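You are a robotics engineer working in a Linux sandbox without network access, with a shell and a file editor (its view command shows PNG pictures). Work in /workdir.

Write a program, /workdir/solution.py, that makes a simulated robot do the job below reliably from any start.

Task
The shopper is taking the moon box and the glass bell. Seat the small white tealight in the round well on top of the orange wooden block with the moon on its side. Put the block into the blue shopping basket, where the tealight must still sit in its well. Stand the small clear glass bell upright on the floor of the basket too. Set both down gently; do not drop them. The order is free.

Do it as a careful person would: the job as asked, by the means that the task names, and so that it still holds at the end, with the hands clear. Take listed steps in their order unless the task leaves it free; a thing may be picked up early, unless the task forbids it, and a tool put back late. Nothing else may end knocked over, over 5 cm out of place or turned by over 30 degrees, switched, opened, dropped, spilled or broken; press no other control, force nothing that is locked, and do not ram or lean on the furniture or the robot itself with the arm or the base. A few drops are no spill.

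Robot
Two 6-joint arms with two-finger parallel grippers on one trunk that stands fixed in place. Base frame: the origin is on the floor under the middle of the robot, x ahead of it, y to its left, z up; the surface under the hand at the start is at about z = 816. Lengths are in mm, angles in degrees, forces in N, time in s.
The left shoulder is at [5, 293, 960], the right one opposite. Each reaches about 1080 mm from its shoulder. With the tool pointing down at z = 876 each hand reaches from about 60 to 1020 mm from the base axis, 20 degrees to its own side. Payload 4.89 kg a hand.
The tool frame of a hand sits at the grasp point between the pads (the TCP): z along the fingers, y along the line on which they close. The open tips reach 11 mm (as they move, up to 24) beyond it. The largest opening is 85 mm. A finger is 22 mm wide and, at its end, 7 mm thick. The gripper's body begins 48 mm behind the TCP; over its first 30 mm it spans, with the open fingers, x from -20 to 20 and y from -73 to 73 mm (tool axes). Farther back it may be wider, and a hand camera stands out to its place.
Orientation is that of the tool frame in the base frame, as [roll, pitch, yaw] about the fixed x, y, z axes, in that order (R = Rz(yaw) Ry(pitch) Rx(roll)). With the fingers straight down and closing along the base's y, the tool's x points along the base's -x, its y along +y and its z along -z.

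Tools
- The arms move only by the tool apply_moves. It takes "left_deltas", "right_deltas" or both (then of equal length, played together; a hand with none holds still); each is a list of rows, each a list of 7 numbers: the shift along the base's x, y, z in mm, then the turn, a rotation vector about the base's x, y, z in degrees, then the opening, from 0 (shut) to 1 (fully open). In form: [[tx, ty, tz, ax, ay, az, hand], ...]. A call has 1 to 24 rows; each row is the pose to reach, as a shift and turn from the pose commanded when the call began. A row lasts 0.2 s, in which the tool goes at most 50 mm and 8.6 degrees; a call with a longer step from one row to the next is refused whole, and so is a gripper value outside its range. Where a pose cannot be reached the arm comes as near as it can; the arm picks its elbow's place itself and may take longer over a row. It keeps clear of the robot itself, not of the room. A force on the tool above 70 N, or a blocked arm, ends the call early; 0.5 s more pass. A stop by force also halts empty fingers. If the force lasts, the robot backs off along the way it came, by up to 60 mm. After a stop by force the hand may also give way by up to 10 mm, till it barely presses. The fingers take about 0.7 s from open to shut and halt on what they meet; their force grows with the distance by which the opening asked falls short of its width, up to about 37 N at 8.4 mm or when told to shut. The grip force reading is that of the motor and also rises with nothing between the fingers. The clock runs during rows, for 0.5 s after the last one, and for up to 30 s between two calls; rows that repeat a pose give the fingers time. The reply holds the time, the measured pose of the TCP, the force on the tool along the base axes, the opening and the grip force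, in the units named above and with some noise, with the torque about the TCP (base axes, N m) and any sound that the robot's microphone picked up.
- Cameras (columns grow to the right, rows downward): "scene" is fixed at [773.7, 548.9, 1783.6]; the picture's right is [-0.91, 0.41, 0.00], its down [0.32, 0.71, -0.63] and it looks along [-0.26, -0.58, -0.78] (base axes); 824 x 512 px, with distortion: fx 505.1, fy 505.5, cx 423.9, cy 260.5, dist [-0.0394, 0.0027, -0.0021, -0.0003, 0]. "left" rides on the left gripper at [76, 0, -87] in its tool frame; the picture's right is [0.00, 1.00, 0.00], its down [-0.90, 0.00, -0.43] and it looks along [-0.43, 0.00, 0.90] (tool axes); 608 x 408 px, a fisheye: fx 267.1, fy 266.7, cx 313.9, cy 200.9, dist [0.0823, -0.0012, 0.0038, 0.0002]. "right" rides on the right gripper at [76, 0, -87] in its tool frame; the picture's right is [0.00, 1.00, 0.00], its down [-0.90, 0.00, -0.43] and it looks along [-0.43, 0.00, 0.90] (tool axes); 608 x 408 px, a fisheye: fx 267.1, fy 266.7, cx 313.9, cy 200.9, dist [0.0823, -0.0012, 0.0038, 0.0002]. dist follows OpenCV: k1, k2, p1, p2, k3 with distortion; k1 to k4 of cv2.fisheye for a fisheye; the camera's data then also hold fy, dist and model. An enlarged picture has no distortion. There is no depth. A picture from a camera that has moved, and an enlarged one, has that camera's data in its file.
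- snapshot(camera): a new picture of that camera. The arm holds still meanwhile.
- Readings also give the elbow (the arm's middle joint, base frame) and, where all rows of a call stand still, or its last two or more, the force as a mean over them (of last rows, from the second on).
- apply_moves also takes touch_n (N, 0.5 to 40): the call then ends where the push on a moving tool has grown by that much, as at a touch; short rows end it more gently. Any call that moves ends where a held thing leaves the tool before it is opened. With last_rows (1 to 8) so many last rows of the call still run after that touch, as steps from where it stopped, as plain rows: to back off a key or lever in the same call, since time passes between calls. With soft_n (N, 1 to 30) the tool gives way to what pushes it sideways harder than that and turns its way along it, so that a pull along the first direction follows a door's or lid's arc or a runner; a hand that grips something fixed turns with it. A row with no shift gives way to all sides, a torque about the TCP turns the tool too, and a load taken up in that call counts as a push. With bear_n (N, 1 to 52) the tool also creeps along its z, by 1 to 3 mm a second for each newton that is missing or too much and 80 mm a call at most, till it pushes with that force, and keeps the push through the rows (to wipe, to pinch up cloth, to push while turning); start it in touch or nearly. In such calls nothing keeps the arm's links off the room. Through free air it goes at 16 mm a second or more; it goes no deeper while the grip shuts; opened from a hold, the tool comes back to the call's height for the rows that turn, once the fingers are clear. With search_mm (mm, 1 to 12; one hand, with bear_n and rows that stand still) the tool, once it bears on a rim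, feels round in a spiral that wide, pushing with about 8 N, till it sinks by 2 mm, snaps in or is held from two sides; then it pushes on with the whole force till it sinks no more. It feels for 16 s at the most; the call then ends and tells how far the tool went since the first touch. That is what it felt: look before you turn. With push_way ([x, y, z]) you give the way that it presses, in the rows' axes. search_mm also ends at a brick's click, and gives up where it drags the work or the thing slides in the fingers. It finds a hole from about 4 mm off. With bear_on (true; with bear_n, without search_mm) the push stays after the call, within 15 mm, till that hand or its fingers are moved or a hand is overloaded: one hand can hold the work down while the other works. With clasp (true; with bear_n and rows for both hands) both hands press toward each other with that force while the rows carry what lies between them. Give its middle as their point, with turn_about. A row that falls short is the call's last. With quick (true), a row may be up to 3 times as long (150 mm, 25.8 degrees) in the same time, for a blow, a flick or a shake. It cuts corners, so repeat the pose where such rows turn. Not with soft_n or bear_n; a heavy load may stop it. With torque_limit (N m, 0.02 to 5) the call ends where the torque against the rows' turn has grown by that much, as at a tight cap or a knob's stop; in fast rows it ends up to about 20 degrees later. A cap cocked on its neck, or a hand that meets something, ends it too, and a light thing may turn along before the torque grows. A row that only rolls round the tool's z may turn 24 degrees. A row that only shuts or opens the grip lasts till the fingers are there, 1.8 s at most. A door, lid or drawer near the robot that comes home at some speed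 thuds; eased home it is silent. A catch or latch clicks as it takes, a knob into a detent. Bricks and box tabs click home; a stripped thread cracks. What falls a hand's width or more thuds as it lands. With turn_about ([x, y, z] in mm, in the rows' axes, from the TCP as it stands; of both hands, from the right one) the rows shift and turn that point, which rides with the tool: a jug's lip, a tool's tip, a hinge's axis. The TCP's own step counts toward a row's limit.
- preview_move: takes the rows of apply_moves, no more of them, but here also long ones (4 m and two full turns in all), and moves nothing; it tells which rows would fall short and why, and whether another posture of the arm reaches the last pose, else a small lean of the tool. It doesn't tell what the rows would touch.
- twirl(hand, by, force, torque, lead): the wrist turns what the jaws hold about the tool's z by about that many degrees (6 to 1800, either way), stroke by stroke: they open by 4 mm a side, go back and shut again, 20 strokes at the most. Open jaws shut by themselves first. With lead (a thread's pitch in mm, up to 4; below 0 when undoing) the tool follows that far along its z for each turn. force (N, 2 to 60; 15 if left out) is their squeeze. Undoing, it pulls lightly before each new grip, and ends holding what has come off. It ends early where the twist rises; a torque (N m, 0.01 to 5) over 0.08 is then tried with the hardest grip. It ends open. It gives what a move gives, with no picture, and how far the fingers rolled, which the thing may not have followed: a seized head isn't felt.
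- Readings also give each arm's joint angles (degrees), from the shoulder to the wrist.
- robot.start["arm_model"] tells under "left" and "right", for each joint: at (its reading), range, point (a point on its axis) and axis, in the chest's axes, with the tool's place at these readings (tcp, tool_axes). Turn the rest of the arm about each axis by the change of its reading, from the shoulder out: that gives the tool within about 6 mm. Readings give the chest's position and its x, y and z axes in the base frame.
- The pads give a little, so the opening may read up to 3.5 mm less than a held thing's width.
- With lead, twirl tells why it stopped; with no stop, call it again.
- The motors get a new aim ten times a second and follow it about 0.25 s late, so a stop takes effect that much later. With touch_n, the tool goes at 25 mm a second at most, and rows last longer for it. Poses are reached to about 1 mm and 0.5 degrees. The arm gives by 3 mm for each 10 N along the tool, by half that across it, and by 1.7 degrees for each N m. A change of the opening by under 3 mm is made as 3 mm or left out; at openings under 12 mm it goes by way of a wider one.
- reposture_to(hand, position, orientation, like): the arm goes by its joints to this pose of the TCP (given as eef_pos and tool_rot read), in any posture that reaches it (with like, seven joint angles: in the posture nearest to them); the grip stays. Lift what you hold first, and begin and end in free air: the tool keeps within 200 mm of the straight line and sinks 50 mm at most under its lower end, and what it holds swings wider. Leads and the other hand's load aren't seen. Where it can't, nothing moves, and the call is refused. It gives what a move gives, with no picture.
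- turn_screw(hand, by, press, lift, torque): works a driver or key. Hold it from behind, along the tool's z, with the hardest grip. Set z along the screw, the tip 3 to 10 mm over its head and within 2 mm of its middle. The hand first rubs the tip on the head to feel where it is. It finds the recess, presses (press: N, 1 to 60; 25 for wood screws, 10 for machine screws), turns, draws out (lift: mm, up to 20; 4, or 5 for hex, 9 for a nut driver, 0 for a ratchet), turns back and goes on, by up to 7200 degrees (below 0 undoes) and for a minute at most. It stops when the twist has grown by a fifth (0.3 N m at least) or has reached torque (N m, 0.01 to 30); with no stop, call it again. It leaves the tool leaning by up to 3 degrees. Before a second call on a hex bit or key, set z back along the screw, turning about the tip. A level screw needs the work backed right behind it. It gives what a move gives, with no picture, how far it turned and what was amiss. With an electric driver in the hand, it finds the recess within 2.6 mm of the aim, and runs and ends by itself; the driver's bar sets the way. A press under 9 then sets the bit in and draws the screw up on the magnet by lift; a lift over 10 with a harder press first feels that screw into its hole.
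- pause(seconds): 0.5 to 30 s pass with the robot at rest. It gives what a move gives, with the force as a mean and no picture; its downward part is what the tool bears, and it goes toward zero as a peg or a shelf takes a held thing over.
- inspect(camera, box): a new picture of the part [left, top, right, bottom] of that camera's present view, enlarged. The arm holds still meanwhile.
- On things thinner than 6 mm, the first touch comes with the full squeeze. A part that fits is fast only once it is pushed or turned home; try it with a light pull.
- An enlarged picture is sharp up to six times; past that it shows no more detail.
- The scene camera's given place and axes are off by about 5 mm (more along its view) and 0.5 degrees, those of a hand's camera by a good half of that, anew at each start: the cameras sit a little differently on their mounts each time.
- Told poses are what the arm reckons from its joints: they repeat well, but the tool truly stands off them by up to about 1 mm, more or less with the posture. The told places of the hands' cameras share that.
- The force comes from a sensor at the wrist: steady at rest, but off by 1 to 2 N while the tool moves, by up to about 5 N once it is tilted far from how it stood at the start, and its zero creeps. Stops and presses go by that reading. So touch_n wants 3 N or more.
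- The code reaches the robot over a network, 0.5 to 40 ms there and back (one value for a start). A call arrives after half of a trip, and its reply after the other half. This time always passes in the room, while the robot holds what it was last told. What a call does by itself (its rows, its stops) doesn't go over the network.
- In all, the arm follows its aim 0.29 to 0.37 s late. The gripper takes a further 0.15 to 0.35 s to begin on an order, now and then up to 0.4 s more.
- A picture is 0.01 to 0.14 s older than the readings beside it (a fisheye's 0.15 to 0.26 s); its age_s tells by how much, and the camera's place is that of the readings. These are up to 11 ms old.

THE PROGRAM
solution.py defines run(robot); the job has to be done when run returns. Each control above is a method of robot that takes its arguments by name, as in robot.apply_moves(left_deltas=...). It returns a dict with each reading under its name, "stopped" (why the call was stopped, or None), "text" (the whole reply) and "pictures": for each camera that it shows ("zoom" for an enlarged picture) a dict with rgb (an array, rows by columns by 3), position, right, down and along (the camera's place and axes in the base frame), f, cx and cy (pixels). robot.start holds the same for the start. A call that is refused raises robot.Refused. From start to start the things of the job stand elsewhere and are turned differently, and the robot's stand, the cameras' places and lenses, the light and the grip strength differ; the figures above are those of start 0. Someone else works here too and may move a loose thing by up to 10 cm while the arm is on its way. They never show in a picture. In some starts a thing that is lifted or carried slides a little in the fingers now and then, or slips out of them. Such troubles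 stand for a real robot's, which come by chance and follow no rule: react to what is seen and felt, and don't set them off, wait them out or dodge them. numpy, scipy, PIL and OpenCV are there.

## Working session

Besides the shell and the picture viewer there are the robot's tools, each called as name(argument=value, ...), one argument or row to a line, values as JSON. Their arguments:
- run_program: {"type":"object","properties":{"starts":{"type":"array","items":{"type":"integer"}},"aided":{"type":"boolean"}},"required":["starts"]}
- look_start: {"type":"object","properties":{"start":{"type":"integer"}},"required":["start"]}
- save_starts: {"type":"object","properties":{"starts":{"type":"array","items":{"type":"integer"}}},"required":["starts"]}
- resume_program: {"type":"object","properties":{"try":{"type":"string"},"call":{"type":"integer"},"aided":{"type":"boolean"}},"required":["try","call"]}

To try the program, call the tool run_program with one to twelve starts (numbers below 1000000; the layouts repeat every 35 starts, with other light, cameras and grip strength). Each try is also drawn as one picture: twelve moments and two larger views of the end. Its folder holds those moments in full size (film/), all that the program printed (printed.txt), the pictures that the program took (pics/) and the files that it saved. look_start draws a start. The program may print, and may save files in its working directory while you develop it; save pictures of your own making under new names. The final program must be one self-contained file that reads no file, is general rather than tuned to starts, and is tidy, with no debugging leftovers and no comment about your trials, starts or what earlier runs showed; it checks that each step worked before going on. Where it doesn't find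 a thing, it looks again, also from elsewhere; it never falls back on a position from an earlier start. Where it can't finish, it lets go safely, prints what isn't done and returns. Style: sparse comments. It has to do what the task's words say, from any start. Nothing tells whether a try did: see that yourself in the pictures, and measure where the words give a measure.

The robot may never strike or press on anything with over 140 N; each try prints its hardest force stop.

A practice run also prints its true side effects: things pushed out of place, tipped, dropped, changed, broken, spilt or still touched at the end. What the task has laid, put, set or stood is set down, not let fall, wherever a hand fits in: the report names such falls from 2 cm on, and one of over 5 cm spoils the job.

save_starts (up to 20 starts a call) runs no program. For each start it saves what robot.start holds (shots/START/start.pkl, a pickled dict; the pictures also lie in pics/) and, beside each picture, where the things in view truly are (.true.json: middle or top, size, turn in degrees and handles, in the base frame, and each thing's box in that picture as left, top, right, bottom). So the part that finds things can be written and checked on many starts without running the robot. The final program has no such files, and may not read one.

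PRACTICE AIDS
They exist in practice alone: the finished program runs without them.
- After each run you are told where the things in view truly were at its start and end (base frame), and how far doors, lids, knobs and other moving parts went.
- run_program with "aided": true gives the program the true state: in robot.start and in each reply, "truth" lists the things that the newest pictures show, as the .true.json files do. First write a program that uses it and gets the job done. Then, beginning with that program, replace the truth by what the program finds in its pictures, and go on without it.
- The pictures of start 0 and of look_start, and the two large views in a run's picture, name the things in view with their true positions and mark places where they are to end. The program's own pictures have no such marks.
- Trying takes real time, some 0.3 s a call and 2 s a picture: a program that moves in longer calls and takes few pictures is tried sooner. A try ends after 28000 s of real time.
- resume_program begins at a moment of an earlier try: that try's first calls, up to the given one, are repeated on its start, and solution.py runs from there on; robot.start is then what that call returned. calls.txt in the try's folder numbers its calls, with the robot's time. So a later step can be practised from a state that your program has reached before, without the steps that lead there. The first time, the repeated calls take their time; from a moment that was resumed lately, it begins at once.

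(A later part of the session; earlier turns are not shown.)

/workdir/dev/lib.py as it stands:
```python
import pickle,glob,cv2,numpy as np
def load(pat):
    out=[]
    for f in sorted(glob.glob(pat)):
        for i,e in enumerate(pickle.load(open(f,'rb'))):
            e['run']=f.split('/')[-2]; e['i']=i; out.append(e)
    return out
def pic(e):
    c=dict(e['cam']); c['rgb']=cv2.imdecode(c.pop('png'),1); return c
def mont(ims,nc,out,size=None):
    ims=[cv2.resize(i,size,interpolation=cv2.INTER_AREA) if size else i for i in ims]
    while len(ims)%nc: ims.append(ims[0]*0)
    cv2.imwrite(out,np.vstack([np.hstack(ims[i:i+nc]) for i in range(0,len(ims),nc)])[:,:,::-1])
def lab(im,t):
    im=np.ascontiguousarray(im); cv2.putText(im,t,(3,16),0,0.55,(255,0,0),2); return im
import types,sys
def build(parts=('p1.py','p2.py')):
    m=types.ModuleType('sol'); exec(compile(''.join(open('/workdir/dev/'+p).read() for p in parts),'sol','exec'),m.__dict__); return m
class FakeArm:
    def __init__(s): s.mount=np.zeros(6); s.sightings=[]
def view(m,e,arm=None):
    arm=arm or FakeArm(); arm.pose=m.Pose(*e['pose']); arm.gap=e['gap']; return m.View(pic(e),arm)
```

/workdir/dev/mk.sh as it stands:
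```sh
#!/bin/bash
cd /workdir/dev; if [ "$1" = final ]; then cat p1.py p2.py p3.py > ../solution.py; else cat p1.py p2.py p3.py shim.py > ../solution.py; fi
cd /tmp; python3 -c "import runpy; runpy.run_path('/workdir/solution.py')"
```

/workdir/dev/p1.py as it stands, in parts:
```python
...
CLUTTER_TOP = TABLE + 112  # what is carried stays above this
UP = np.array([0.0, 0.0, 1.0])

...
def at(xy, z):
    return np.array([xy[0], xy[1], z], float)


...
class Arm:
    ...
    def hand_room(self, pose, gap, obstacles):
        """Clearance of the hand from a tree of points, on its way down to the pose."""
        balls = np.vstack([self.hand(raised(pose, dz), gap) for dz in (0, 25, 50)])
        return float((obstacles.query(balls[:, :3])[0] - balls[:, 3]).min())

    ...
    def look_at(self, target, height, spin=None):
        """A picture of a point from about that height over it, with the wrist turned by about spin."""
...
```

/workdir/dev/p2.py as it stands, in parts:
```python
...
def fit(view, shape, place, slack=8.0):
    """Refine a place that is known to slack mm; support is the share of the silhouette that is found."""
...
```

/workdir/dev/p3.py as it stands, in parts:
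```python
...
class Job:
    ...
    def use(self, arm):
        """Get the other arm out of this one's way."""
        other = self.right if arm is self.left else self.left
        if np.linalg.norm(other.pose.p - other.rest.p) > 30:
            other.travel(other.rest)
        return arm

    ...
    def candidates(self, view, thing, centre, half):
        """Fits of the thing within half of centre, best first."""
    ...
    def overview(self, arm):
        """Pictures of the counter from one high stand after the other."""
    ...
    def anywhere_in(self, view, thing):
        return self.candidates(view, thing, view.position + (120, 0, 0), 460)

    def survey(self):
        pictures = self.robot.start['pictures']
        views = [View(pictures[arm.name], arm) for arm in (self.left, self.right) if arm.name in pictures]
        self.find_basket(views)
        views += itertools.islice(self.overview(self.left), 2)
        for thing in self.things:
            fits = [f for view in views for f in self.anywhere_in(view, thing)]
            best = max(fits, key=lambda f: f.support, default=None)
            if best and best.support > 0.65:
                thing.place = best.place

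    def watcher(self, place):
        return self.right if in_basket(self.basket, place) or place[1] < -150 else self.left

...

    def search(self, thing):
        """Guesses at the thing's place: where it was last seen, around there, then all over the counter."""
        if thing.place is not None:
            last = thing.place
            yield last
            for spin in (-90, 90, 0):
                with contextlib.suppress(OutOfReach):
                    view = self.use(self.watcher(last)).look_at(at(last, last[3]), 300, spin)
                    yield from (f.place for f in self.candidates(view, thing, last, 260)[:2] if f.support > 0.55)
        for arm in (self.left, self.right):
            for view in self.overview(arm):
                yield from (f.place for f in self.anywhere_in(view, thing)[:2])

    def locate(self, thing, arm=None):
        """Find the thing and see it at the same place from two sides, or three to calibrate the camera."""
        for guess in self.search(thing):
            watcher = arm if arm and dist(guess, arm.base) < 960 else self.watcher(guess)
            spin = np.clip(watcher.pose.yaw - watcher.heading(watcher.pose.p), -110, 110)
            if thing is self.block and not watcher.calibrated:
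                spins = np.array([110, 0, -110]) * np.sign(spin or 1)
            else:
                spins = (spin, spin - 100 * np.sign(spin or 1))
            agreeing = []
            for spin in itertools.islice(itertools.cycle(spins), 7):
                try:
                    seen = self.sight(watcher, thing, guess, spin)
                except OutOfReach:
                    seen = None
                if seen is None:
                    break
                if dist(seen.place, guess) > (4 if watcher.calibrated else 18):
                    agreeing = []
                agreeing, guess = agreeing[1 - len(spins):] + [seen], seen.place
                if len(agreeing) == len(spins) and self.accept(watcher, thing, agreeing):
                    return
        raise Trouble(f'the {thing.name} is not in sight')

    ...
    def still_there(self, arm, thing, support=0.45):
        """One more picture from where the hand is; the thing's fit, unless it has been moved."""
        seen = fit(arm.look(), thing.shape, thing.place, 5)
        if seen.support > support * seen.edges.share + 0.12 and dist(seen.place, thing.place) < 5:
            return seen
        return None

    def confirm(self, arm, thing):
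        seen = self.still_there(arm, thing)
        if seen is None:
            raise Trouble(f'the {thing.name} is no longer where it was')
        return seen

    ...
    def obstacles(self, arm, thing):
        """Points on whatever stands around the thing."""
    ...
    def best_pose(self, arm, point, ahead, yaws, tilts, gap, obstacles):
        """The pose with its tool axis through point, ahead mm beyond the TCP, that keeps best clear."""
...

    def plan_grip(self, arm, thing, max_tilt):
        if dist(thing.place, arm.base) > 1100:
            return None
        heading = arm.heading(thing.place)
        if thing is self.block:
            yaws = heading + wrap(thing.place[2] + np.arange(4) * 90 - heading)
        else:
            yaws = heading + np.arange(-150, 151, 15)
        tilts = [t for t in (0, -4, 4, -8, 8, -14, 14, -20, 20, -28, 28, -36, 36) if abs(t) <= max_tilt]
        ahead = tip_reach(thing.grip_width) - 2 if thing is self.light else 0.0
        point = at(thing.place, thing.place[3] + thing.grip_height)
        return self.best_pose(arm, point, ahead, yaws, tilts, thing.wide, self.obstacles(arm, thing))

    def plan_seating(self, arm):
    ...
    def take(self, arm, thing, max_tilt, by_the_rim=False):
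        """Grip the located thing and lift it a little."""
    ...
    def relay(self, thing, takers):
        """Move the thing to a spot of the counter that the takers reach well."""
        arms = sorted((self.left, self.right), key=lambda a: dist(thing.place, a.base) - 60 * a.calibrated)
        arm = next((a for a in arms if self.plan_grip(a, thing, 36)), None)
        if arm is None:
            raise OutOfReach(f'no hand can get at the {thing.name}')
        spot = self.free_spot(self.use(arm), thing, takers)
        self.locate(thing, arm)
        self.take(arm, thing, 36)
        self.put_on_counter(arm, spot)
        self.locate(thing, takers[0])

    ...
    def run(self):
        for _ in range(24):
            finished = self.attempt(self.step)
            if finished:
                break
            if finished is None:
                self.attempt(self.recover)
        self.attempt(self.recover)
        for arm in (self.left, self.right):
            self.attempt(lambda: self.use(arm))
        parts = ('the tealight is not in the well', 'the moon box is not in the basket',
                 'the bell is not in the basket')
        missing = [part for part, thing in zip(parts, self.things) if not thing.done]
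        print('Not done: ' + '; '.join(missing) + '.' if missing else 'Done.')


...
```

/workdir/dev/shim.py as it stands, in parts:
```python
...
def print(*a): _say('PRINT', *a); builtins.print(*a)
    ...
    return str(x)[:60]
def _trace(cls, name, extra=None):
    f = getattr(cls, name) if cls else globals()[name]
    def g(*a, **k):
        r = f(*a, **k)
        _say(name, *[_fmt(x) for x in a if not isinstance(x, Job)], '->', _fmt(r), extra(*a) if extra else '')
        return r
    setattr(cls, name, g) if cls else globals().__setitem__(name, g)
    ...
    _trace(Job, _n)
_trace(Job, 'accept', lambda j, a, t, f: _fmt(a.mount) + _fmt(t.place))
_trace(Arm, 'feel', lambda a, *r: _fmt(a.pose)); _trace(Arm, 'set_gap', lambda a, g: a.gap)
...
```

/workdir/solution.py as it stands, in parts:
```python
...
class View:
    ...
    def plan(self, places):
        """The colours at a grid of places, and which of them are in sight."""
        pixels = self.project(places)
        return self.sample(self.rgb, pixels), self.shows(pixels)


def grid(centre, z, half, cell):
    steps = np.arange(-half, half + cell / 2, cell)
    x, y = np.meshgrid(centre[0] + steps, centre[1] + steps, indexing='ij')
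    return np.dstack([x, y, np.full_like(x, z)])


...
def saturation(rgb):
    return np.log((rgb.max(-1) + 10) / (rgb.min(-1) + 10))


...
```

```bash
cd /workdir/dev; grep -v "candidates\|truth moon" ../runs/013_start11/out.txt | sed -n '/sight left tealight/,/aim_at_well/p' | grep "sight left teal\|still_there\|PRINT\|truth\|plan_grip left teal\|feel\|look left.* 8[0-9][0-9]\.[0-9]\]" | cut -c1-140 | head -70
```

```text
  97.3 sight left tealight [530.4, -331.9, 0.0, 816.0] 27.44 -> None 
 105.6 sight left tealight [977.5, 176.8, 0.0, 816.0] 31.69 -> None 
 114.5 sight left tealight [913.0, 427.8, 0.0, 816.0] -100.98 -> Fit[913.0, 426.8, 0.0, 816.0] 1.00/1.00 
 118.5 sight left tealight [913.0, 426.8, 0.0, 816.0] -0.98 -> Fit[912.3, 426.7, 0.0, 816.0] 1.00/1.00 
 118.5 plan_grip left tealight 4 -> Pose[912.6, 426.7, 840.4] 25 0 
 118.5 plan_grip left tealight 4 -> Pose[912.6, 426.7, 840.4] 25 0 
 120.7   truth tealight [991.0, 416.0, 824.0] -127.0 tilt 0 [912.4, 427.0, 881.4] [330.5, -450.0, 1280.6]
 122.7 look left 20 Pose[912.4, 427.0, 881.4] 25 0
 122.7 still_there left tealight -> None 
 122.7 PRINT Trouble: the tealight is no longer where it was.
 138.5 sight left tealight [912.6, 426.7, 0.0, 816.0] -84.51 -> Fit[991.6, 415.7, 0.0, 816.0] 1.00/1.00 
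 142.7 sight left tealight [991.6, 415.7, 0.0, 816.0] 15.49 -> Fit[991.0, 415.9, 0.0, 816.0] 1.00/1.00 
 142.7 plan_grip left tealight 4 -> None 
 142.7 plan_grip left tealight 36 -> Pose[986.5, 417.8, 839.8] -22 -14 
 152.7 sight left tealight [991.3, 415.8, 0.0, 816.0] -0.23 -> Fit[991.3, 415.7, 0.0, 816.0] 1.00/1.00 
 156.6 sight left tealight [991.3, 415.7, 0.0, 816.0] 99.77 -> Fit[991.0, 415.6, 0.0, 816.0] 0.97/1.00 
 156.6 plan_grip left tealight 36 -> Pose[988.2, 415.2, 840.2] 8 -8 
 162.6 look left 28 Pose[988.4, 415.1, 881.6] 8 -8
 162.6 still_there left tealight -> Fit[991.7, 416.0, 0.0, 816.0] 0.97/1.00 
 167.9 feel left Pose[988.2, 415.2, 826.2] 8 -8 3.00 -> True Pose[988.1, 414.9, 837.4] 8 -8
 170.3 look left 29 Pose[988.7, 414.9, 842.3] 8 -8
 170.3 still_there left tealight -> Fit[991.7, 416.0, 0.0, 816.0] 0.62/0.84 
 170.3   truth tealight [991.0, 416.0, 824.0] -127.0 tilt 1 [988.6, 415.2, 842.2] [330.5, -450.0, 1280.6]
 172.0   truth tealight [991.0, 415.0, 844.0] -127.0 tilt 1 [988.5, 415.1, 861.7] [330.5, -450.0, 1280.6]
 173.2   truth tealight [927.0, 379.0, 824.0] -130.0 tilt 0 [923.1, 382.2, 955.2] [330.5, -450.1, 1280.6]
 178.7 PRINT Trouble: the tealight slipped out of the left hand.
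 194.3 sight left tealight [923.1, 382.2, 0.0, 816.0] 99.71 -> Fit[926.8, 379.3, 0.0, 816.0] 0.81/1.00 
 198.3 sight left tealight [926.8, 379.3, 0.0, 816.0] -0.29 -> Fit[926.5, 379.1, 0.0, 816.0] 1.00/1.00 
 198.3 plan_grip left tealight 4 -> Pose[927.6, 380.4, 840.3] 51 4 
 198.3 plan_grip left tealight 4 -> Pose[927.6, 380.4, 840.3] 51 4 
 203.3 look left 34 Pose[927.5, 380.8, 881.7] 51 4
 203.3 still_there left tealight -> Fit[926.6, 379.3, 0.0, 816.0] 0.76/1.00 
 208.8 feel left Pose[927.6, 380.4, 826.3] 51 4 3.00 -> True Pose[927.3, 380.5, 836.4] 51 4
 209.7 look left 35 Pose[927.9, 380.1, 850.2] 51 4
 209.7 still_there left tealight -> None 
 209.7 PRINT Trouble: the tealight is no longer where it was.
 225.6 sight left tealight [926.6, 379.2, 0.0, 816.0] -55.39 -> Fit[926.8, 379.3, 0.0, 816.0] 1.00/1.00 
 229.5 sight left tealight [926.8, 379.3, 0.0, 816.0] 44.61 -> Fit[926.1, 379.0, 0.0, 816.0] 1.00/1.00 
 229.5 plan_grip left tealight 4 -> Pose[926.3, 380.6, 840.3] 96 4 
 229.5 plan_grip left tealight 4 -> Pose[926.3, 380.6, 840.3] 96 4 
 234.4 look left 40 Pose[926.1, 380.4, 881.0] 96 4
 234.4 still_there left tealight -> None 
 234.4 PRINT Trouble: the tealight is no longer where it was.
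 249.9 sight left tealight [926.5, 379.1, 0.0, 816.0] -9.65 -> Fit[926.7, 378.9, 0.0, 816.0] 1.00/1.00 
 253.8 sight left tealight [926.7, 378.9, 0.0, 816.0] 90.35 -> Fit[926.5, 379.4, 0.0, 816.0] 0.81/1.00 
 253.8 plan_grip left tealight 4 -> Pose[926.1, 380.5, 840.3] -69 -4 
 253.8 plan_grip left tealight 4 -> Pose[926.1, 380.5, 840.3] -69 -4 
 263.1 look left 45 Pose[925.8, 380.6, 880.1] -68 -4
 263.1 still_there left tealight -> Fit[927.0, 378.9, 0.0, 816.0] 1.00/1.00 
 268.4 feel left Pose[926.1, 380.5, 826.3] -69 -4 3.00 -> True Pose[925.9, 380.7, 836.8] -69 -4
 270.9 look left 46 Pose[926.6, 380.1, 850.7] -69 -4
 270.9 still_there left tealight -> Fit[926.9, 378.5, 0.0, 816.0] 1.00/1.00 
 273.2   truth tealight [927.0, 380.0, 844.0] -129.0 tilt 1 [925.9, 381.0, 870.9] [330.4, -450.0, 1280.6]
 274.5   truth tealight [678.0, 22.0, 988.0] -158.0 tilt 0 [678.3, 23.4, 1014.1] [330.4, -450.0, 1280.6]
 280.1   truth tealight [679.0, 25.0, 938.0] -143.0 tilt 0 [679.1, 26.3, 964.6] [330.5, -450.1, 1280.6]
 281.9 still_there left moon box -> Fit[678.2, 23.8, -7.0, 816.0] 0.62/0.62 
```

```bash
cd /workdir/dev; grep "candidates.*tealight" ../runs/013_start11/out.txt | head -9 | cut -c1-190; cat > t_v.py <<'EOF'
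from lib import *
import sys
m=build(); L=load('/workdir/runs/013_start11/log.pkl'); ims=[]
for i,pl in ((34,(926.6,379.2)),(35,(926.6,379.2)),(40,(926.5,379.1)),(1,(913,427)),(46,(926.5,379.1)),(2,(913,427))):
    e=L[i]; a=FakeArm(); a.mount=e['mount']; v=view(m,e,a); f=m.fit(v,m.LIGHT,(*pl,0,816),5)
    im=pic(e)['rgb'].copy()
    for q in f.edges.pixels: cv2.circle(im,tuple(int(c) for c in q),1,(255,0,0),-1)
    ims.append(lab(im,'%d %.2f/%.2f'%(i,f.support,f.edges.share)))
mont(ims,3,'a.jpg',(456,306))
EOF
python3 t_v.py
```

```text
  18.9 candidates view-1 tealight [406.5, 139.6, 1371.9] 460 -> [Fit[194.4, 113.5, 0.0, 816.0] 0.62/1.00 Fit[151.8, 440.4, 0.0, 816.0] 0.41/1.00] 
  18.9 candidates view-1 tealight [390.8, -172.4, 1421.0] 460 -> [Fit[111.7, -393.9, 0.0, 816.0] 0.53/0.82] 
  18.9 candidates view1 tealight [744.2, 219.9, 1286.3] 460 -> [Fit[1175.9, 328.6, 0.0, 816.0] 0.46/1.00 Fit[989.8, 174.1, 0.0, 816.0] 0.42/1.00] 
  18.9 candidates view2 tealight [564.3, 31.1, 1286.2] 460 -> [Fit[973.5, 175.4, 0.0, 816.0] 0.48/1.00 Fit[530.9, -336.7, 0.0, 816.0] 0.44/1.00] 
  87.0 candidates view13 tealight [744.3, 221.2, 1286.1] 460 -> [Fit[1167.3, 340.5, 0.0, 816.0] 0.41/1.00] 
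  91.8 candidates view14 tealight [564.1, 30.4, 1286.5] 460 -> [Fit[530.4, -331.9, 0.0, 816.0] 0.49/1.00 Fit[977.5, 176.8, 0.0, 816.0] 0.48/1.00] 
  97.3 candidates view15 tealight [530.4, -331.9, 0.0, 816.0] 170 -> [] 
 105.6 candidates view16 tealight [977.5, 176.8, 0.0, 816.0] 170 -> [] 
 110.0 candidates view17 tealight [879.6, 497.3, 1235.7] 460 -> [Fit[913.0, 427.8, 0.0, 816.0] 1.00/1.00 Fit[1328.6, 241.6, 0.0, 816.0] 0.89/1.00 Fit[514.4, 338.3, 0.0, 816.0] 0.42/1.00] 
```

View /workdir/dev/a.jpg

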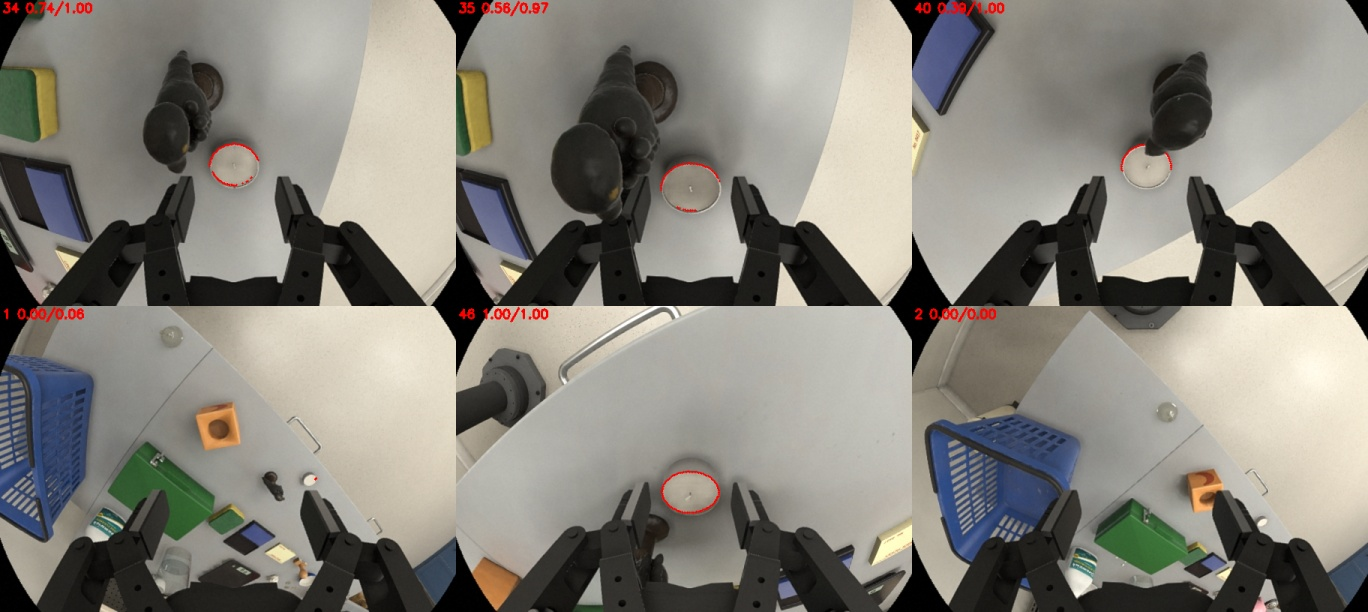

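```bash
cd /workdir/dev; cat > t_well.py <<'EOF'
from lib import *
m=build(); rows=[]
for e in load('/workdir/runs/01[0-3]*/log.pkl')+load('/workdir/runs/009*/log.pkl'):
    T=e['truth']
    if 'moon box' not in T or e['load'] or e['gap']<84: continue
    b=T['moon box']['centre']; p=e['pose'][0]
    if np.hypot(p[0]-b[0],p[1]-b[1])>60 or not 955<p[2]<1100: continue
    l=T.get('tealight',{'centre':[0,0,0]})['centre']; inside=np.hypot(l[0]-b[0],l[1]-b[1])<8
    a=FakeArm(); a.mount=e['mount']; v=view(m,e,a)
    rgb,sh=v.plan(m.grid(b,b[2]-39+64,9,1.5))
    if sh.mean()<.8: rows.append((inside,b[2]>857,np.nan,e['run'],e['i'])); continue
    rows.append((inside,b[2]>857,np.percentile(m.saturation(rgb[sh]),75),e['run'],e['i']))
for key in ((False,False),(True,False),(True,True)):
    r=[x for x in rows if x[:2]==key]; v=np.array([x[2] for x in r])
    print(key,len(v),'hidden',np.isnan(v).sum(),np.round(np.nanpercentile(v,[0,2,50,98,100]),2))
EOF
python3 t_well.py; python3 - <<'EOF'
s=open('/workdir/dev/p3.py').read()
a=s.index("    def search(self, thing):"); b=s.index("    def locate(")
s=s[:a]+'''    def around(self, thing, place, spins):
        """Likely places of the thing near the given one, seen from above whatever stands there."""
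        for spin in spins:
            with contextlib.suppress(OutOfReach):
                view = self.use(self.watcher(place)).look_at(at(place, place[3]), 310, spin)
                yield from (f.place for f in self.candidates(view, thing, place, 260)[:2] if f.support > 0.62)

    def search(self, thing):
        """Guesses at the thing's place: where it was last seen, around there, then all over the counter."""
        if thing.place is not None:
            yield thing.place
            yield from self.around(thing, thing.place, (-90, 90, 0))
        for arm in (self.left, self.right):
            for view in self.overview(arm):
                for f in self.anywhere_in(view, thing)[:2]:
                    yield from self.around(thing, f.place, (None, 0) if f.support > 0.7 else (None,))

'''+s[b:]
s=s.replace('''        return self.candidates(view, thing, view.position + (120, 0, 0), 460)
''','''        fits = self.candidates(view, thing, view.position + (120, 0, 0), 460)
        return [f for f in fits if 250 < f.place[0] < 1100]
''')
s=s.replace("if best and best.support > 0.65:","if best and best.support > 0.78:")
s=s.replace("        seen = self.still_there(arm, thing)\n        if seen is None:\n            raise","        seen = self.still_there(arm, thing, 0.28 if thing is self.light else 0.45)\n        if seen is None:\n            raise")
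s=s.replace('''    def plan_grip(self, arm, thing, max_tilt):
''','''    def plan_grip(self, arm, thing, max_tilt):
        """A grip that leans by max_tilt at most; a tight one only when every tilt is allowed."""
''')
s=s.replace('''        return self.best_pose(arm, point, ahead, yaws, tilts, thing.wide, self.obstacles(arm, thing))
''','''        obstacles = self.obstacles(arm, thing)
        grip = self.best_pose(arm, point, ahead, yaws, tilts, thing.wide, obstacles)
        if grip and max_tilt < TILTS[-1] and arm.hand_room(grip, thing.wide, obstacles) < 0:
            return None
        return grip
''')
s=s.replace("tilts = [t for t in (0, -4, 4, -8, 8, -14, 14, -20, 20, -28, 28, -36, 36) if abs(t) <= max_tilt]","tilts = [t for t in TILTS if abs(t) <= max_tilt]")
s=s.replace("self.plan_grip(a, thing, 36)","self.plan_grip(a, thing, TILTS[-1])").replace("self.take(arm, thing, 36)","self.take(arm, thing, TILTS[-1])")
s=s.replace("for _ in range(24):","for _ in range(18):")
open('/workdir/dev/p3.py','w').write(s)
s=open('/workdir/dev/p1.py').read()
s=s.replace("UP = np.array","TILTS = (0, -4, 4, -8, 8, -14, 14, -20, 20, -28, 28, -36, 36)\nUP = np.array")
open('/workdir/dev/p1.py','w').write(s)
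s=open('/workdir/dev/shim.py').read()
s=s.replace("_trace(Job, 'accept'","_trace(Job, 'best_pose', lambda j, a, p, ah, y, t, g, o: 'CLEAR %s' % (lambda b: b and round(a.hand_room(b, g, o)))(_bp(j, a, p, ah, y, t, g, o)))\n_trace(Job, 'accept'")
s=s.replace("def _trace(","_bp = Job.best_pose\ndef _trace(")
open('/workdir/dev/shim.py','w').write(s)
EOF
./mk.sh final; awk 'length>120' ../solution.py; ./mk.sh
```

```text
(False, False) 221 hidden 0 [0.61 0.71 0.93 1.1  1.16]
(True, False) 236 hidden 0 [0.05 0.09 0.22 0.34 0.38]
(True, True) 89 hidden 0 [0.07 0.1  0.22 0.31 0.33]
```

```bash
cd /workdir && cat dev/mk.sh && wc -l dev/p*.py && grep -n "light_in_well" -A25 dev/p2.py | head -60
```

```text
#!/bin/bash
cd /workdir/dev; if [ "$1" = final ]; then cat p1.py p2.py p3.py > ../solution.py; else cat p1.py p2.py p3.py shim.py > ../solution.py; fi
cd /tmp; python3 -c "import runpy; runpy.run_path('/workdir/solution.py')"
   322 dev/p1.py
   190 dev/p1_old.py
   279 dev/p1_v1.py
   340 dev/p2.py
   344 dev/p2_v1.py
   550 dev/p3.py
   530 dev/p3_v1.py
  2555 total
287:def light_in_well(view, block):
288-    """Whether the well shows pale wax rather than wood; None where it is out of sight."""
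289-    places = grid(block, block[3] + BLOCK_HEIGHT - WELL_DEPTH + LIGHT_HEIGHT, 9, 1.5)
290-    rgb, shown = view.plan(places)
291-    if shown.mean() < 0.8:
292-        return None
293-    return bool(np.mean(saturation(rgb[shown]) < 0.42) > 0.75)
294-
295-
296-def counter_colour(rgb, shown):
297-    """The counter is the least warm of the large grey areas; the room's floor is a little warmer."""
298-    grey = rgb[shown & (saturation(rgb) < 0.3) & (rgb.mean(-1) > 70)]
299-    if len(grey) < 50:
300-        return np.full(3, 150.0)
301-    warmth = redness(grey) + yellowness(grey)
302-    low, high = np.percentile(warmth, (10, 40))
303-    return np.median(grey[(warmth >= low) & (warmth <= high)], axis=0)
304-
305-
306-def clutter(views, centre, spared=None):
307-    """Points around centre that look coloured or dark in every view; spared is a block to leave out."""
308-    places = np.vstack([grid(centre, z, 130, 5.0) for z in TABLE + np.arange(8, 100, 10)])
309-    seen, free = np.zeros(places.shape[:2], int), np.zeros(places.shape[:2], bool)
310-    for view in views:
311-        counter = counter_colour(*view.plan(grid(centre, TABLE, 130, 5.0)))
312-        rgb = blur(view.rgb, 1.0)
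```

```bash
cd /workdir && cat dev/p1.py
```

```text
"""Seat the tealight in the moon box, then put the box and the glass bell into the basket."""
import contextlib
import functools
import itertools
from collections import namedtuple

import cv2
import numpy as np
from scipy import ndimage
from scipy.optimize import least_squares
from scipy.spatial import cKDTree
from scipy.spatial.transform import Rotation

TABLE = 816.0
BLOCK_SIDE, BLOCK_HEIGHT, WELL_DEPTH = 80.0, 78.0, 30.0
LIGHT_RADIUS, LIGHT_HEIGHT = 19.0, 16.0
BELL_RADIUS, BELL_HEIGHT, STEM_WIDTH = 24.0, 73.0, 8.0
BASKET_RIM, BASKET_FOOT = np.array([215.0, 150.0]), np.array([170.0, 105.0])  # half sizes
BASKET_HEIGHT, BASKET_FLOOR = 240.0, 4.0
FULL_GAP = 85.0
RIM_GRIP = 4.8  # the fingers don't fit into the well, so they hold the tealight by this much of its top
CLUTTER_TOP = TABLE + 112  # what is carried stays above this
TILTS = (0, -4, 4, -8, 8, -14, 14, -20, 20, -28, 28, -36, 36)
UP = np.array([0.0, 0.0, 1.0])

# The tool points down, leans by tilt about its closing line and is turned by yaw about the vertical.
Pose = namedtuple('Pose', 'p yaw tilt', defaults=(0.0,))


class Trouble(Exception):
    """A step did not work out; the job looks again and goes on from what it finds."""


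class OutOfReach(Trouble):
    """No pose was found for a step."""


def wrap(angle, period=360.0):
    return (angle + period / 2) % period - period / 2


def turn(yaw):
    c, s = np.cos(np.radians(yaw)), np.sin(np.radians(yaw))
    return np.array([[c, -s, 0.0], [s, c, 0.0], [0.0, 0.0, 1.0]])


def tool_axes(yaw, tilt):
    c, s = np.cos(np.radians(tilt)), np.sin(np.radians(tilt))
    return turn(yaw) @ np.array([[-c, 0.0, -s], [0.0, 1.0, 0.0], [s, 0.0, -c]])


def at(xy, z):
    return np.array([xy[0], xy[1], z], float)


def dist(a, b):
    return float(np.hypot(a[0] - b[0], a[1] - b[1]))


def between(a, b, t):
    return Pose(*(u + (v - u) * t for u, v in zip(a, b)))


def rows_needed(a, b, step):
    spin = np.hypot(b.yaw - a.yaw, b.tilt - a.tilt)
    return max(1, int(np.ceil(max(np.linalg.norm(b.p - a.p) / step, spin / 7.5))))


def raised(pose, by):
    return pose._replace(p=pose.p + UP * by)


def tip_reach(gap):
    """How far the finger tips stand beyond the TCP at this opening."""
    return float(np.interp(gap, [0, 12, 25, 38, 51, 68, 85], [24.2, 24.7, 24.5, 23.4, 21.5, 17.2, 11.3]))


@functools.cache
def hand_balls(gap):
    """The hand as balls (x, y, z, radius) in the tool frame."""
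    y, z = gap / 2, tip_reach(gap)
    finger = [(x, y + out, z - back, r) for x in (-7, 7)
              for out, back, r in ((3, 4, 4), (4, 13, 5), (5, 22, 6), (7, 32, 8), (15, 46, 13))]
    finger += [(0, y / 2 + 32, -58, 20), (0, 48, -75, 20)]
    body = [(0, 0, z, 42) for z in (-90, -120, -150, -180)]
    camera = [(55, 0, -105, 14), (82, 0, -98, 23), (-45, 0, -100, 22)]
    return np.array(finger + [(x, -y, z, r) for x, y, z, r in finger] + body + camera, float)


def basket_distance(basket, points):
    """Distance from points to the basket's walls, outside or inside."""
    q = np.abs((points[:, :2] - basket[:2]) @ turn(basket[2])[:2, :2])
    height = points[:, 2] - TABLE
    share = np.clip(height / (BASKET_HEIGHT - 30), 0, 1)[:, None]
    d = q - (BASKET_FOOT + (BASKET_RIM - BASKET_FOOT) * share - 30)
    outside = np.linalg.norm(np.maximum(d, 0), axis=1) + np.minimum(d.max(1), 0) - 30
    side = np.maximum(outside, -outside - 4 - 16 * share[:, 0])
    above = height - BASKET_HEIGHT
    return np.where(above > 0, np.hypot(np.maximum(side, 0), above), side)


def in_basket(basket, xy):
    return bool(np.all(np.abs((np.array(xy[:2]) - basket[:2]) @ turn(basket[2])[:2, :2]) < BASKET_FOOT))


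# What a hand holds: the thing, the TCP's height over its foot, the grip's tilt and gap, and where it stood.
Load = namedtuple('Load', 'thing hang tilt gap origin')


class Arm:
    UPPER, FORE, SIDE, WRIST, TOOL = 425.0, 392.0, 134.0, 100.0, 242.0
    STRETCH, SPIN = 804.0, 165.0

    def __init__(self, job, name):
        self.job, self.robot, self.name = job, job.robot, name
        start = self.robot.start
        self.base = np.array(start['chest position']) + start['arm_model'][name]['point'][0]
        self.inward = -1.0 if name == 'left' else 1.0
        self.rest = Pose(self.base + (270, -30 * self.inward, 320), 0.0)
        self.opening = 1.0
        self.load = None
        self.mount = np.zeros(6)  # the camera's shift and turn from its told place
        self.calibrated = False
        self.views = []

    def reading(self, key):
        return self.job.readings[f'{self.name}_{key}']

    @property
    def gap(self):
        return self.reading('finger_gap')

    @property
    def rotation(self):
        return Rotation.from_euler('xyz', self.reading('tool_rot'), degrees=True)

    @property
    def pose(self):
        axes, p = self.rotation.as_matrix(), np.array(self.reading('eef_pos'))
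        heading = self.heading(p - self.TOOL * axes[:, 2])
        yaw = heading + wrap(np.degrees(np.arctan2(-axes[0, 1], axes[1, 1])) - heading)
        return Pose(p, yaw, float(np.degrees(np.arctan2(axes[2, 0], -axes[2, 2]))))

    @property
    def tip_height(self):
        tilt = np.radians(abs(self.pose.tilt))
        return self.pose.p[2] - tip_reach(self.gap) * np.cos(tilt) - 11 * np.sin(tilt)

    def carrying_to(self, point, yaw):
        """The pose in which the load's foot stands on point."""
        load = self.load
        offset = turn(yaw - load.origin.yaw)[:2, :2] @ (load.thing.place[:2] - load.origin.p[:2])
        return Pose(at(point[:2] - offset, point[2] + load.hang), yaw, load.tilt)

    def heading(self, p):
        """Direction of the arm's plane when its wrist is over p."""
        lateral = np.arcsin(self.SIDE / max(dist(p, self.base), self.SIDE))
        return float(np.degrees(np.arctan2(p[1] - self.base[1], p[0] - self.base[0]) - self.inward * lateral))

    def links(self, pose, reserve=0.0):
        """The arm as balls (x, y, z, radius), or None where the pose is out of reach."""
        along = tool_axes(pose.yaw, pose.tilt)[:, 2]
        head = pose.p - self.TOOL * along
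        heading = self.heading(head)
        ahead, left, _ = turn(heading).T
        link = (along @ ahead) * UP - along[2] * ahead
        link /= np.linalg.norm(link)
        wrist = head - self.WRIST * link
        r, z = (wrist - self.base) @ ahead, wrist[2] - self.base[2]
        span = np.hypot(r, z)
        if span > self.STRETCH - reserve or r < 60 or abs(pose.yaw - heading) > self.SPIN:
            return None
        rise = np.arctan2(z, r) + np.arccos((self.UPPER ** 2 + span ** 2 - self.FORE ** 2) / (2 * self.UPPER * span))
        elbow = self.base + self.UPPER * (np.cos(rise) * ahead + np.sin(rise) * UP)
        inside = self.inward * left
        bars = np.array([(self.base + 138 * inside, elbow + 138 * inside), (elbow, wrist - 127 * inside),
                         (wrist - 150 * inside, wrist), (head, wrist - 25 * link)])
        t = np.linspace(0, 1, 12)[:, None]
        centres = bars[:, :1] * (1 - t) + bars[:, 1:] * t
        return np.c_[centres.reshape(-1, 3), np.repeat([62, 48, 45, 43], len(t))]

    def hand(self, pose, gap):
        balls = hand_balls(round(gap))
        return np.c_[balls[:, :3] @ tool_axes(pose.yaw, pose.tilt).T + pose.p, balls[:, 3]]

    def hand_room(self, pose, gap, obstacles):
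        """Clearance of the hand from a tree of points, on its way down to the pose."""
        balls = np.vstack([self.hand(raised(pose, dz), gap) for dz in (0, 25, 50)])
        return float((obstacles.query(balls[:, :3])[0] - balls[:, 3]).min())

    def room(self, pose, gap=None):
        """Clearance of arm, hand and load from the basket; far below zero where the pose is out of reach."""
        links = self.links(pose)
        if links is None:
            return -1000.0
        if self.job.basket is None:
            return 1000.0
        balls = np.vstack([links, self.hand(pose, self.gap if gap is None else gap)])
        if self.load:
            radius = self.load.thing.radius
            balls = np.vstack([balls, (*(pose.p - UP * (self.load.hang - radius * 0.55)), radius * 1.1)])
        return float((basket_distance(self.job.basket, balls[:, :3]) - balls[:, 3]).min())

    def pulled_in(self, pose, reserve=0.0):
        """The pose, shifted toward the shoulder as far as the arm's reach needs it."""
        inward = at(self.base - pose.p, 0) / dist(self.base, pose.p)
        shifted = (pose._replace(p=pose.p + inward * d) for d in range(0, 400, 3))
        return next((s for s in shifted if self.links(s, reserve) is not None), pose)

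    def eased(self, pose, margin):
        """The pose, shifted as little as brings it within reach and clear of the basket."""
        pose = self.pulled_in(pose, 4.0)
        shifts = [np.zeros(3)] + [d * turn(way)[:, 0] for d in range(4, 45, 4) for way in range(0, 360, 30)]
        shifted = (pose._replace(p=pose.p + shift) for shift in shifts)
        return next((s for s in shifted if self.room(s) > margin), pose)

    def route(self, goal):
        """Stations that lead up, across and down to the goal, clear of the clutter and the basket."""
        start = self.pose
        ends = [(end.p, max(self.room(end), -12) - 3) for end in (start, goal)]

        def margin(pose):  # smaller next to an end that is itself tight
            return min(12.0, *(room + 0.06 * np.linalg.norm(pose.p - p) for p, room in ends))

        def column(pose, z):
            stations = []
            for height in np.linspace(pose.p[2], z, max(0, int(np.ceil((z - pose.p[2] - 1) / 40))) + 1)[1:]:
                pose = pose._replace(p=at(pose.p, height))
                pose = self.eased(pose, margin(pose) + 4)
                stations.append(pose)
            return stations

        def clear(stations):
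            legs = zip([start] + stations, stations)
            poses = (between(a, b, t) for a, b in legs for t in np.linspace(0, 1, rows_needed(a, b, 20) + 1)[1:])
            return all(self.room(pose) > margin(pose) or np.linalg.norm(pose.p - start.p) < 10 for pose in poses)

        if dist(start.p, goal.p) < 5 and abs(start.yaw - goal.yaw) < 3 and clear([goal]):
            return [goal]
        lowest = CLUTTER_TOP + (self.load.hang if self.load else tip_reach(self.gap))
        for z in np.arange(max(lowest, min(start.p[2], goal.p[2])), 1400, 20):
            up, down = [start] + column(start, z), column(goal, z)[::-1] + [goal]
            count = rows_needed(up[-1], down[0], 30)
            across = [self.pulled_in(between(up[-1], down[0], i / count), 4.0) for i in range(1, count)]
            stations = up[1:] + across + down
            if clear(stations):
                return stations
        raise Trouble(f'the {self.name} hand has no free way to {np.round(goal.p)}')

    def play(self, stations, step, **options):
        """Run through the stations; returns why the arm was stopped, if it was."""
        poses, last = [], self.pose
        for pose in stations:
            count = rows_needed(last, pose, step)
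            poses += [between(last, pose, (i + 1) / count) for i in range(count)]
            last = pose
        for first in range(0, len(poses), 24):
            here, back = self.pose.p, self.rotation.inv()
            rows = []
            for pose in poses[first:first + 24]:
                spin = (Rotation.from_matrix(tool_axes(pose.yaw, pose.tilt)) * back).as_rotvec(degrees=True)
                rows.append([*(pose.p - here).tolist(), *spin.tolist(), self.opening])
            stopped = self.job.note(self.robot.apply_moves(**{f'{self.name}_deltas': rows}, **options))
            self.check_load()
            if stopped:
                return stopped
        return None

    def check_load(self):
        if self.load and self.gap < self.load.gap - 4:
            thing, self.load = self.load.thing, None
            self.job.lost(thing, self.pose.p)
            raise Trouble(f'the {thing.name} slipped out of the {self.name} hand')

    def move(self, *stations, step=40.0):
        stopped = self.play(stations, step)
        if stopped:
            raise Trouble(f'the {self.name} hand was stopped: {stopped}')

    def travel(self, goal):
        """Go to the goal and come to rest there, so that a picture can follow."""
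        self.move(*self.route(goal), goal, goal, step=30.0 if self.load else 42.0)

    def settle(self, pose):
        for _ in range(3):
            if np.linalg.norm(self.pose.p - pose.p) < 0.5:
                break
            self.move(pose, step=15.0)

    def feel(self, pose, step):
        """Go to the pose, ending at a touch; tells whether there was one."""
        return self.play([pose], step, touch_n=3.5) is not None

    def set_gap(self, gap):
        self.opening = float(np.clip(gap / FULL_GAP, 0, 1))
        self.job.note(self.robot.apply_moves(**{f'{self.name}_deltas': [[0.0] * 6 + [self.opening]] * 2}))

    def look(self):
        view = View(self.robot.snapshot(camera=self.name)['pictures'][self.name], self)
        if self.load:
            thing, (p, yaw, _) = self.load.thing, self.pose
            size = (thing.width / 2 + 4,) * 2 + (thing.corner,)
            body = rounded([(*size, -3), (*size, thing.height + 2)], 3)
            view.hide(placed(body, (p[0], p[1], yaw, p[2] - self.load.hang)))
        self.views = self.views[-5:] + [view]
        return view

    def look_at(self, target, height, spin=None):
        """A picture of a point from about that height over it, with the wrist turned by about spin."""
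        heading = self.heading(target)
        spin = np.clip(self.pose.yaw - self.heading(self.pose.p), -150, 150) if spin is None else spin
        tilt = self.load.tilt if self.load else 0.0
        shifts = range(-200, 201, 20)
        options = sorted(itertools.product(shifts, shifts, (0, 50, 110, 170, 240), (0, -45, 45, -100, 100)),
                         key=lambda o: np.hypot(o[0], o[1]) + o[2] + 2 * abs(o[3]))
        for dx, dy, dz, more in options:
            pose = Pose(target + (dx, dy, height + dz), heading + spin + more, tilt)
            x, y, z = (target - pose.p) @ tool_axes(pose.yaw, pose.tilt) - (76, 0, -87)
            if -0.1 < -x / z < 0.6 and abs(y) < 0.5 * z and self.room(pose) > 18:
                self.travel(pose)
                return self.look()
        raise OutOfReach(f'the {self.name} hand cannot look at {np.round(target)}')
```

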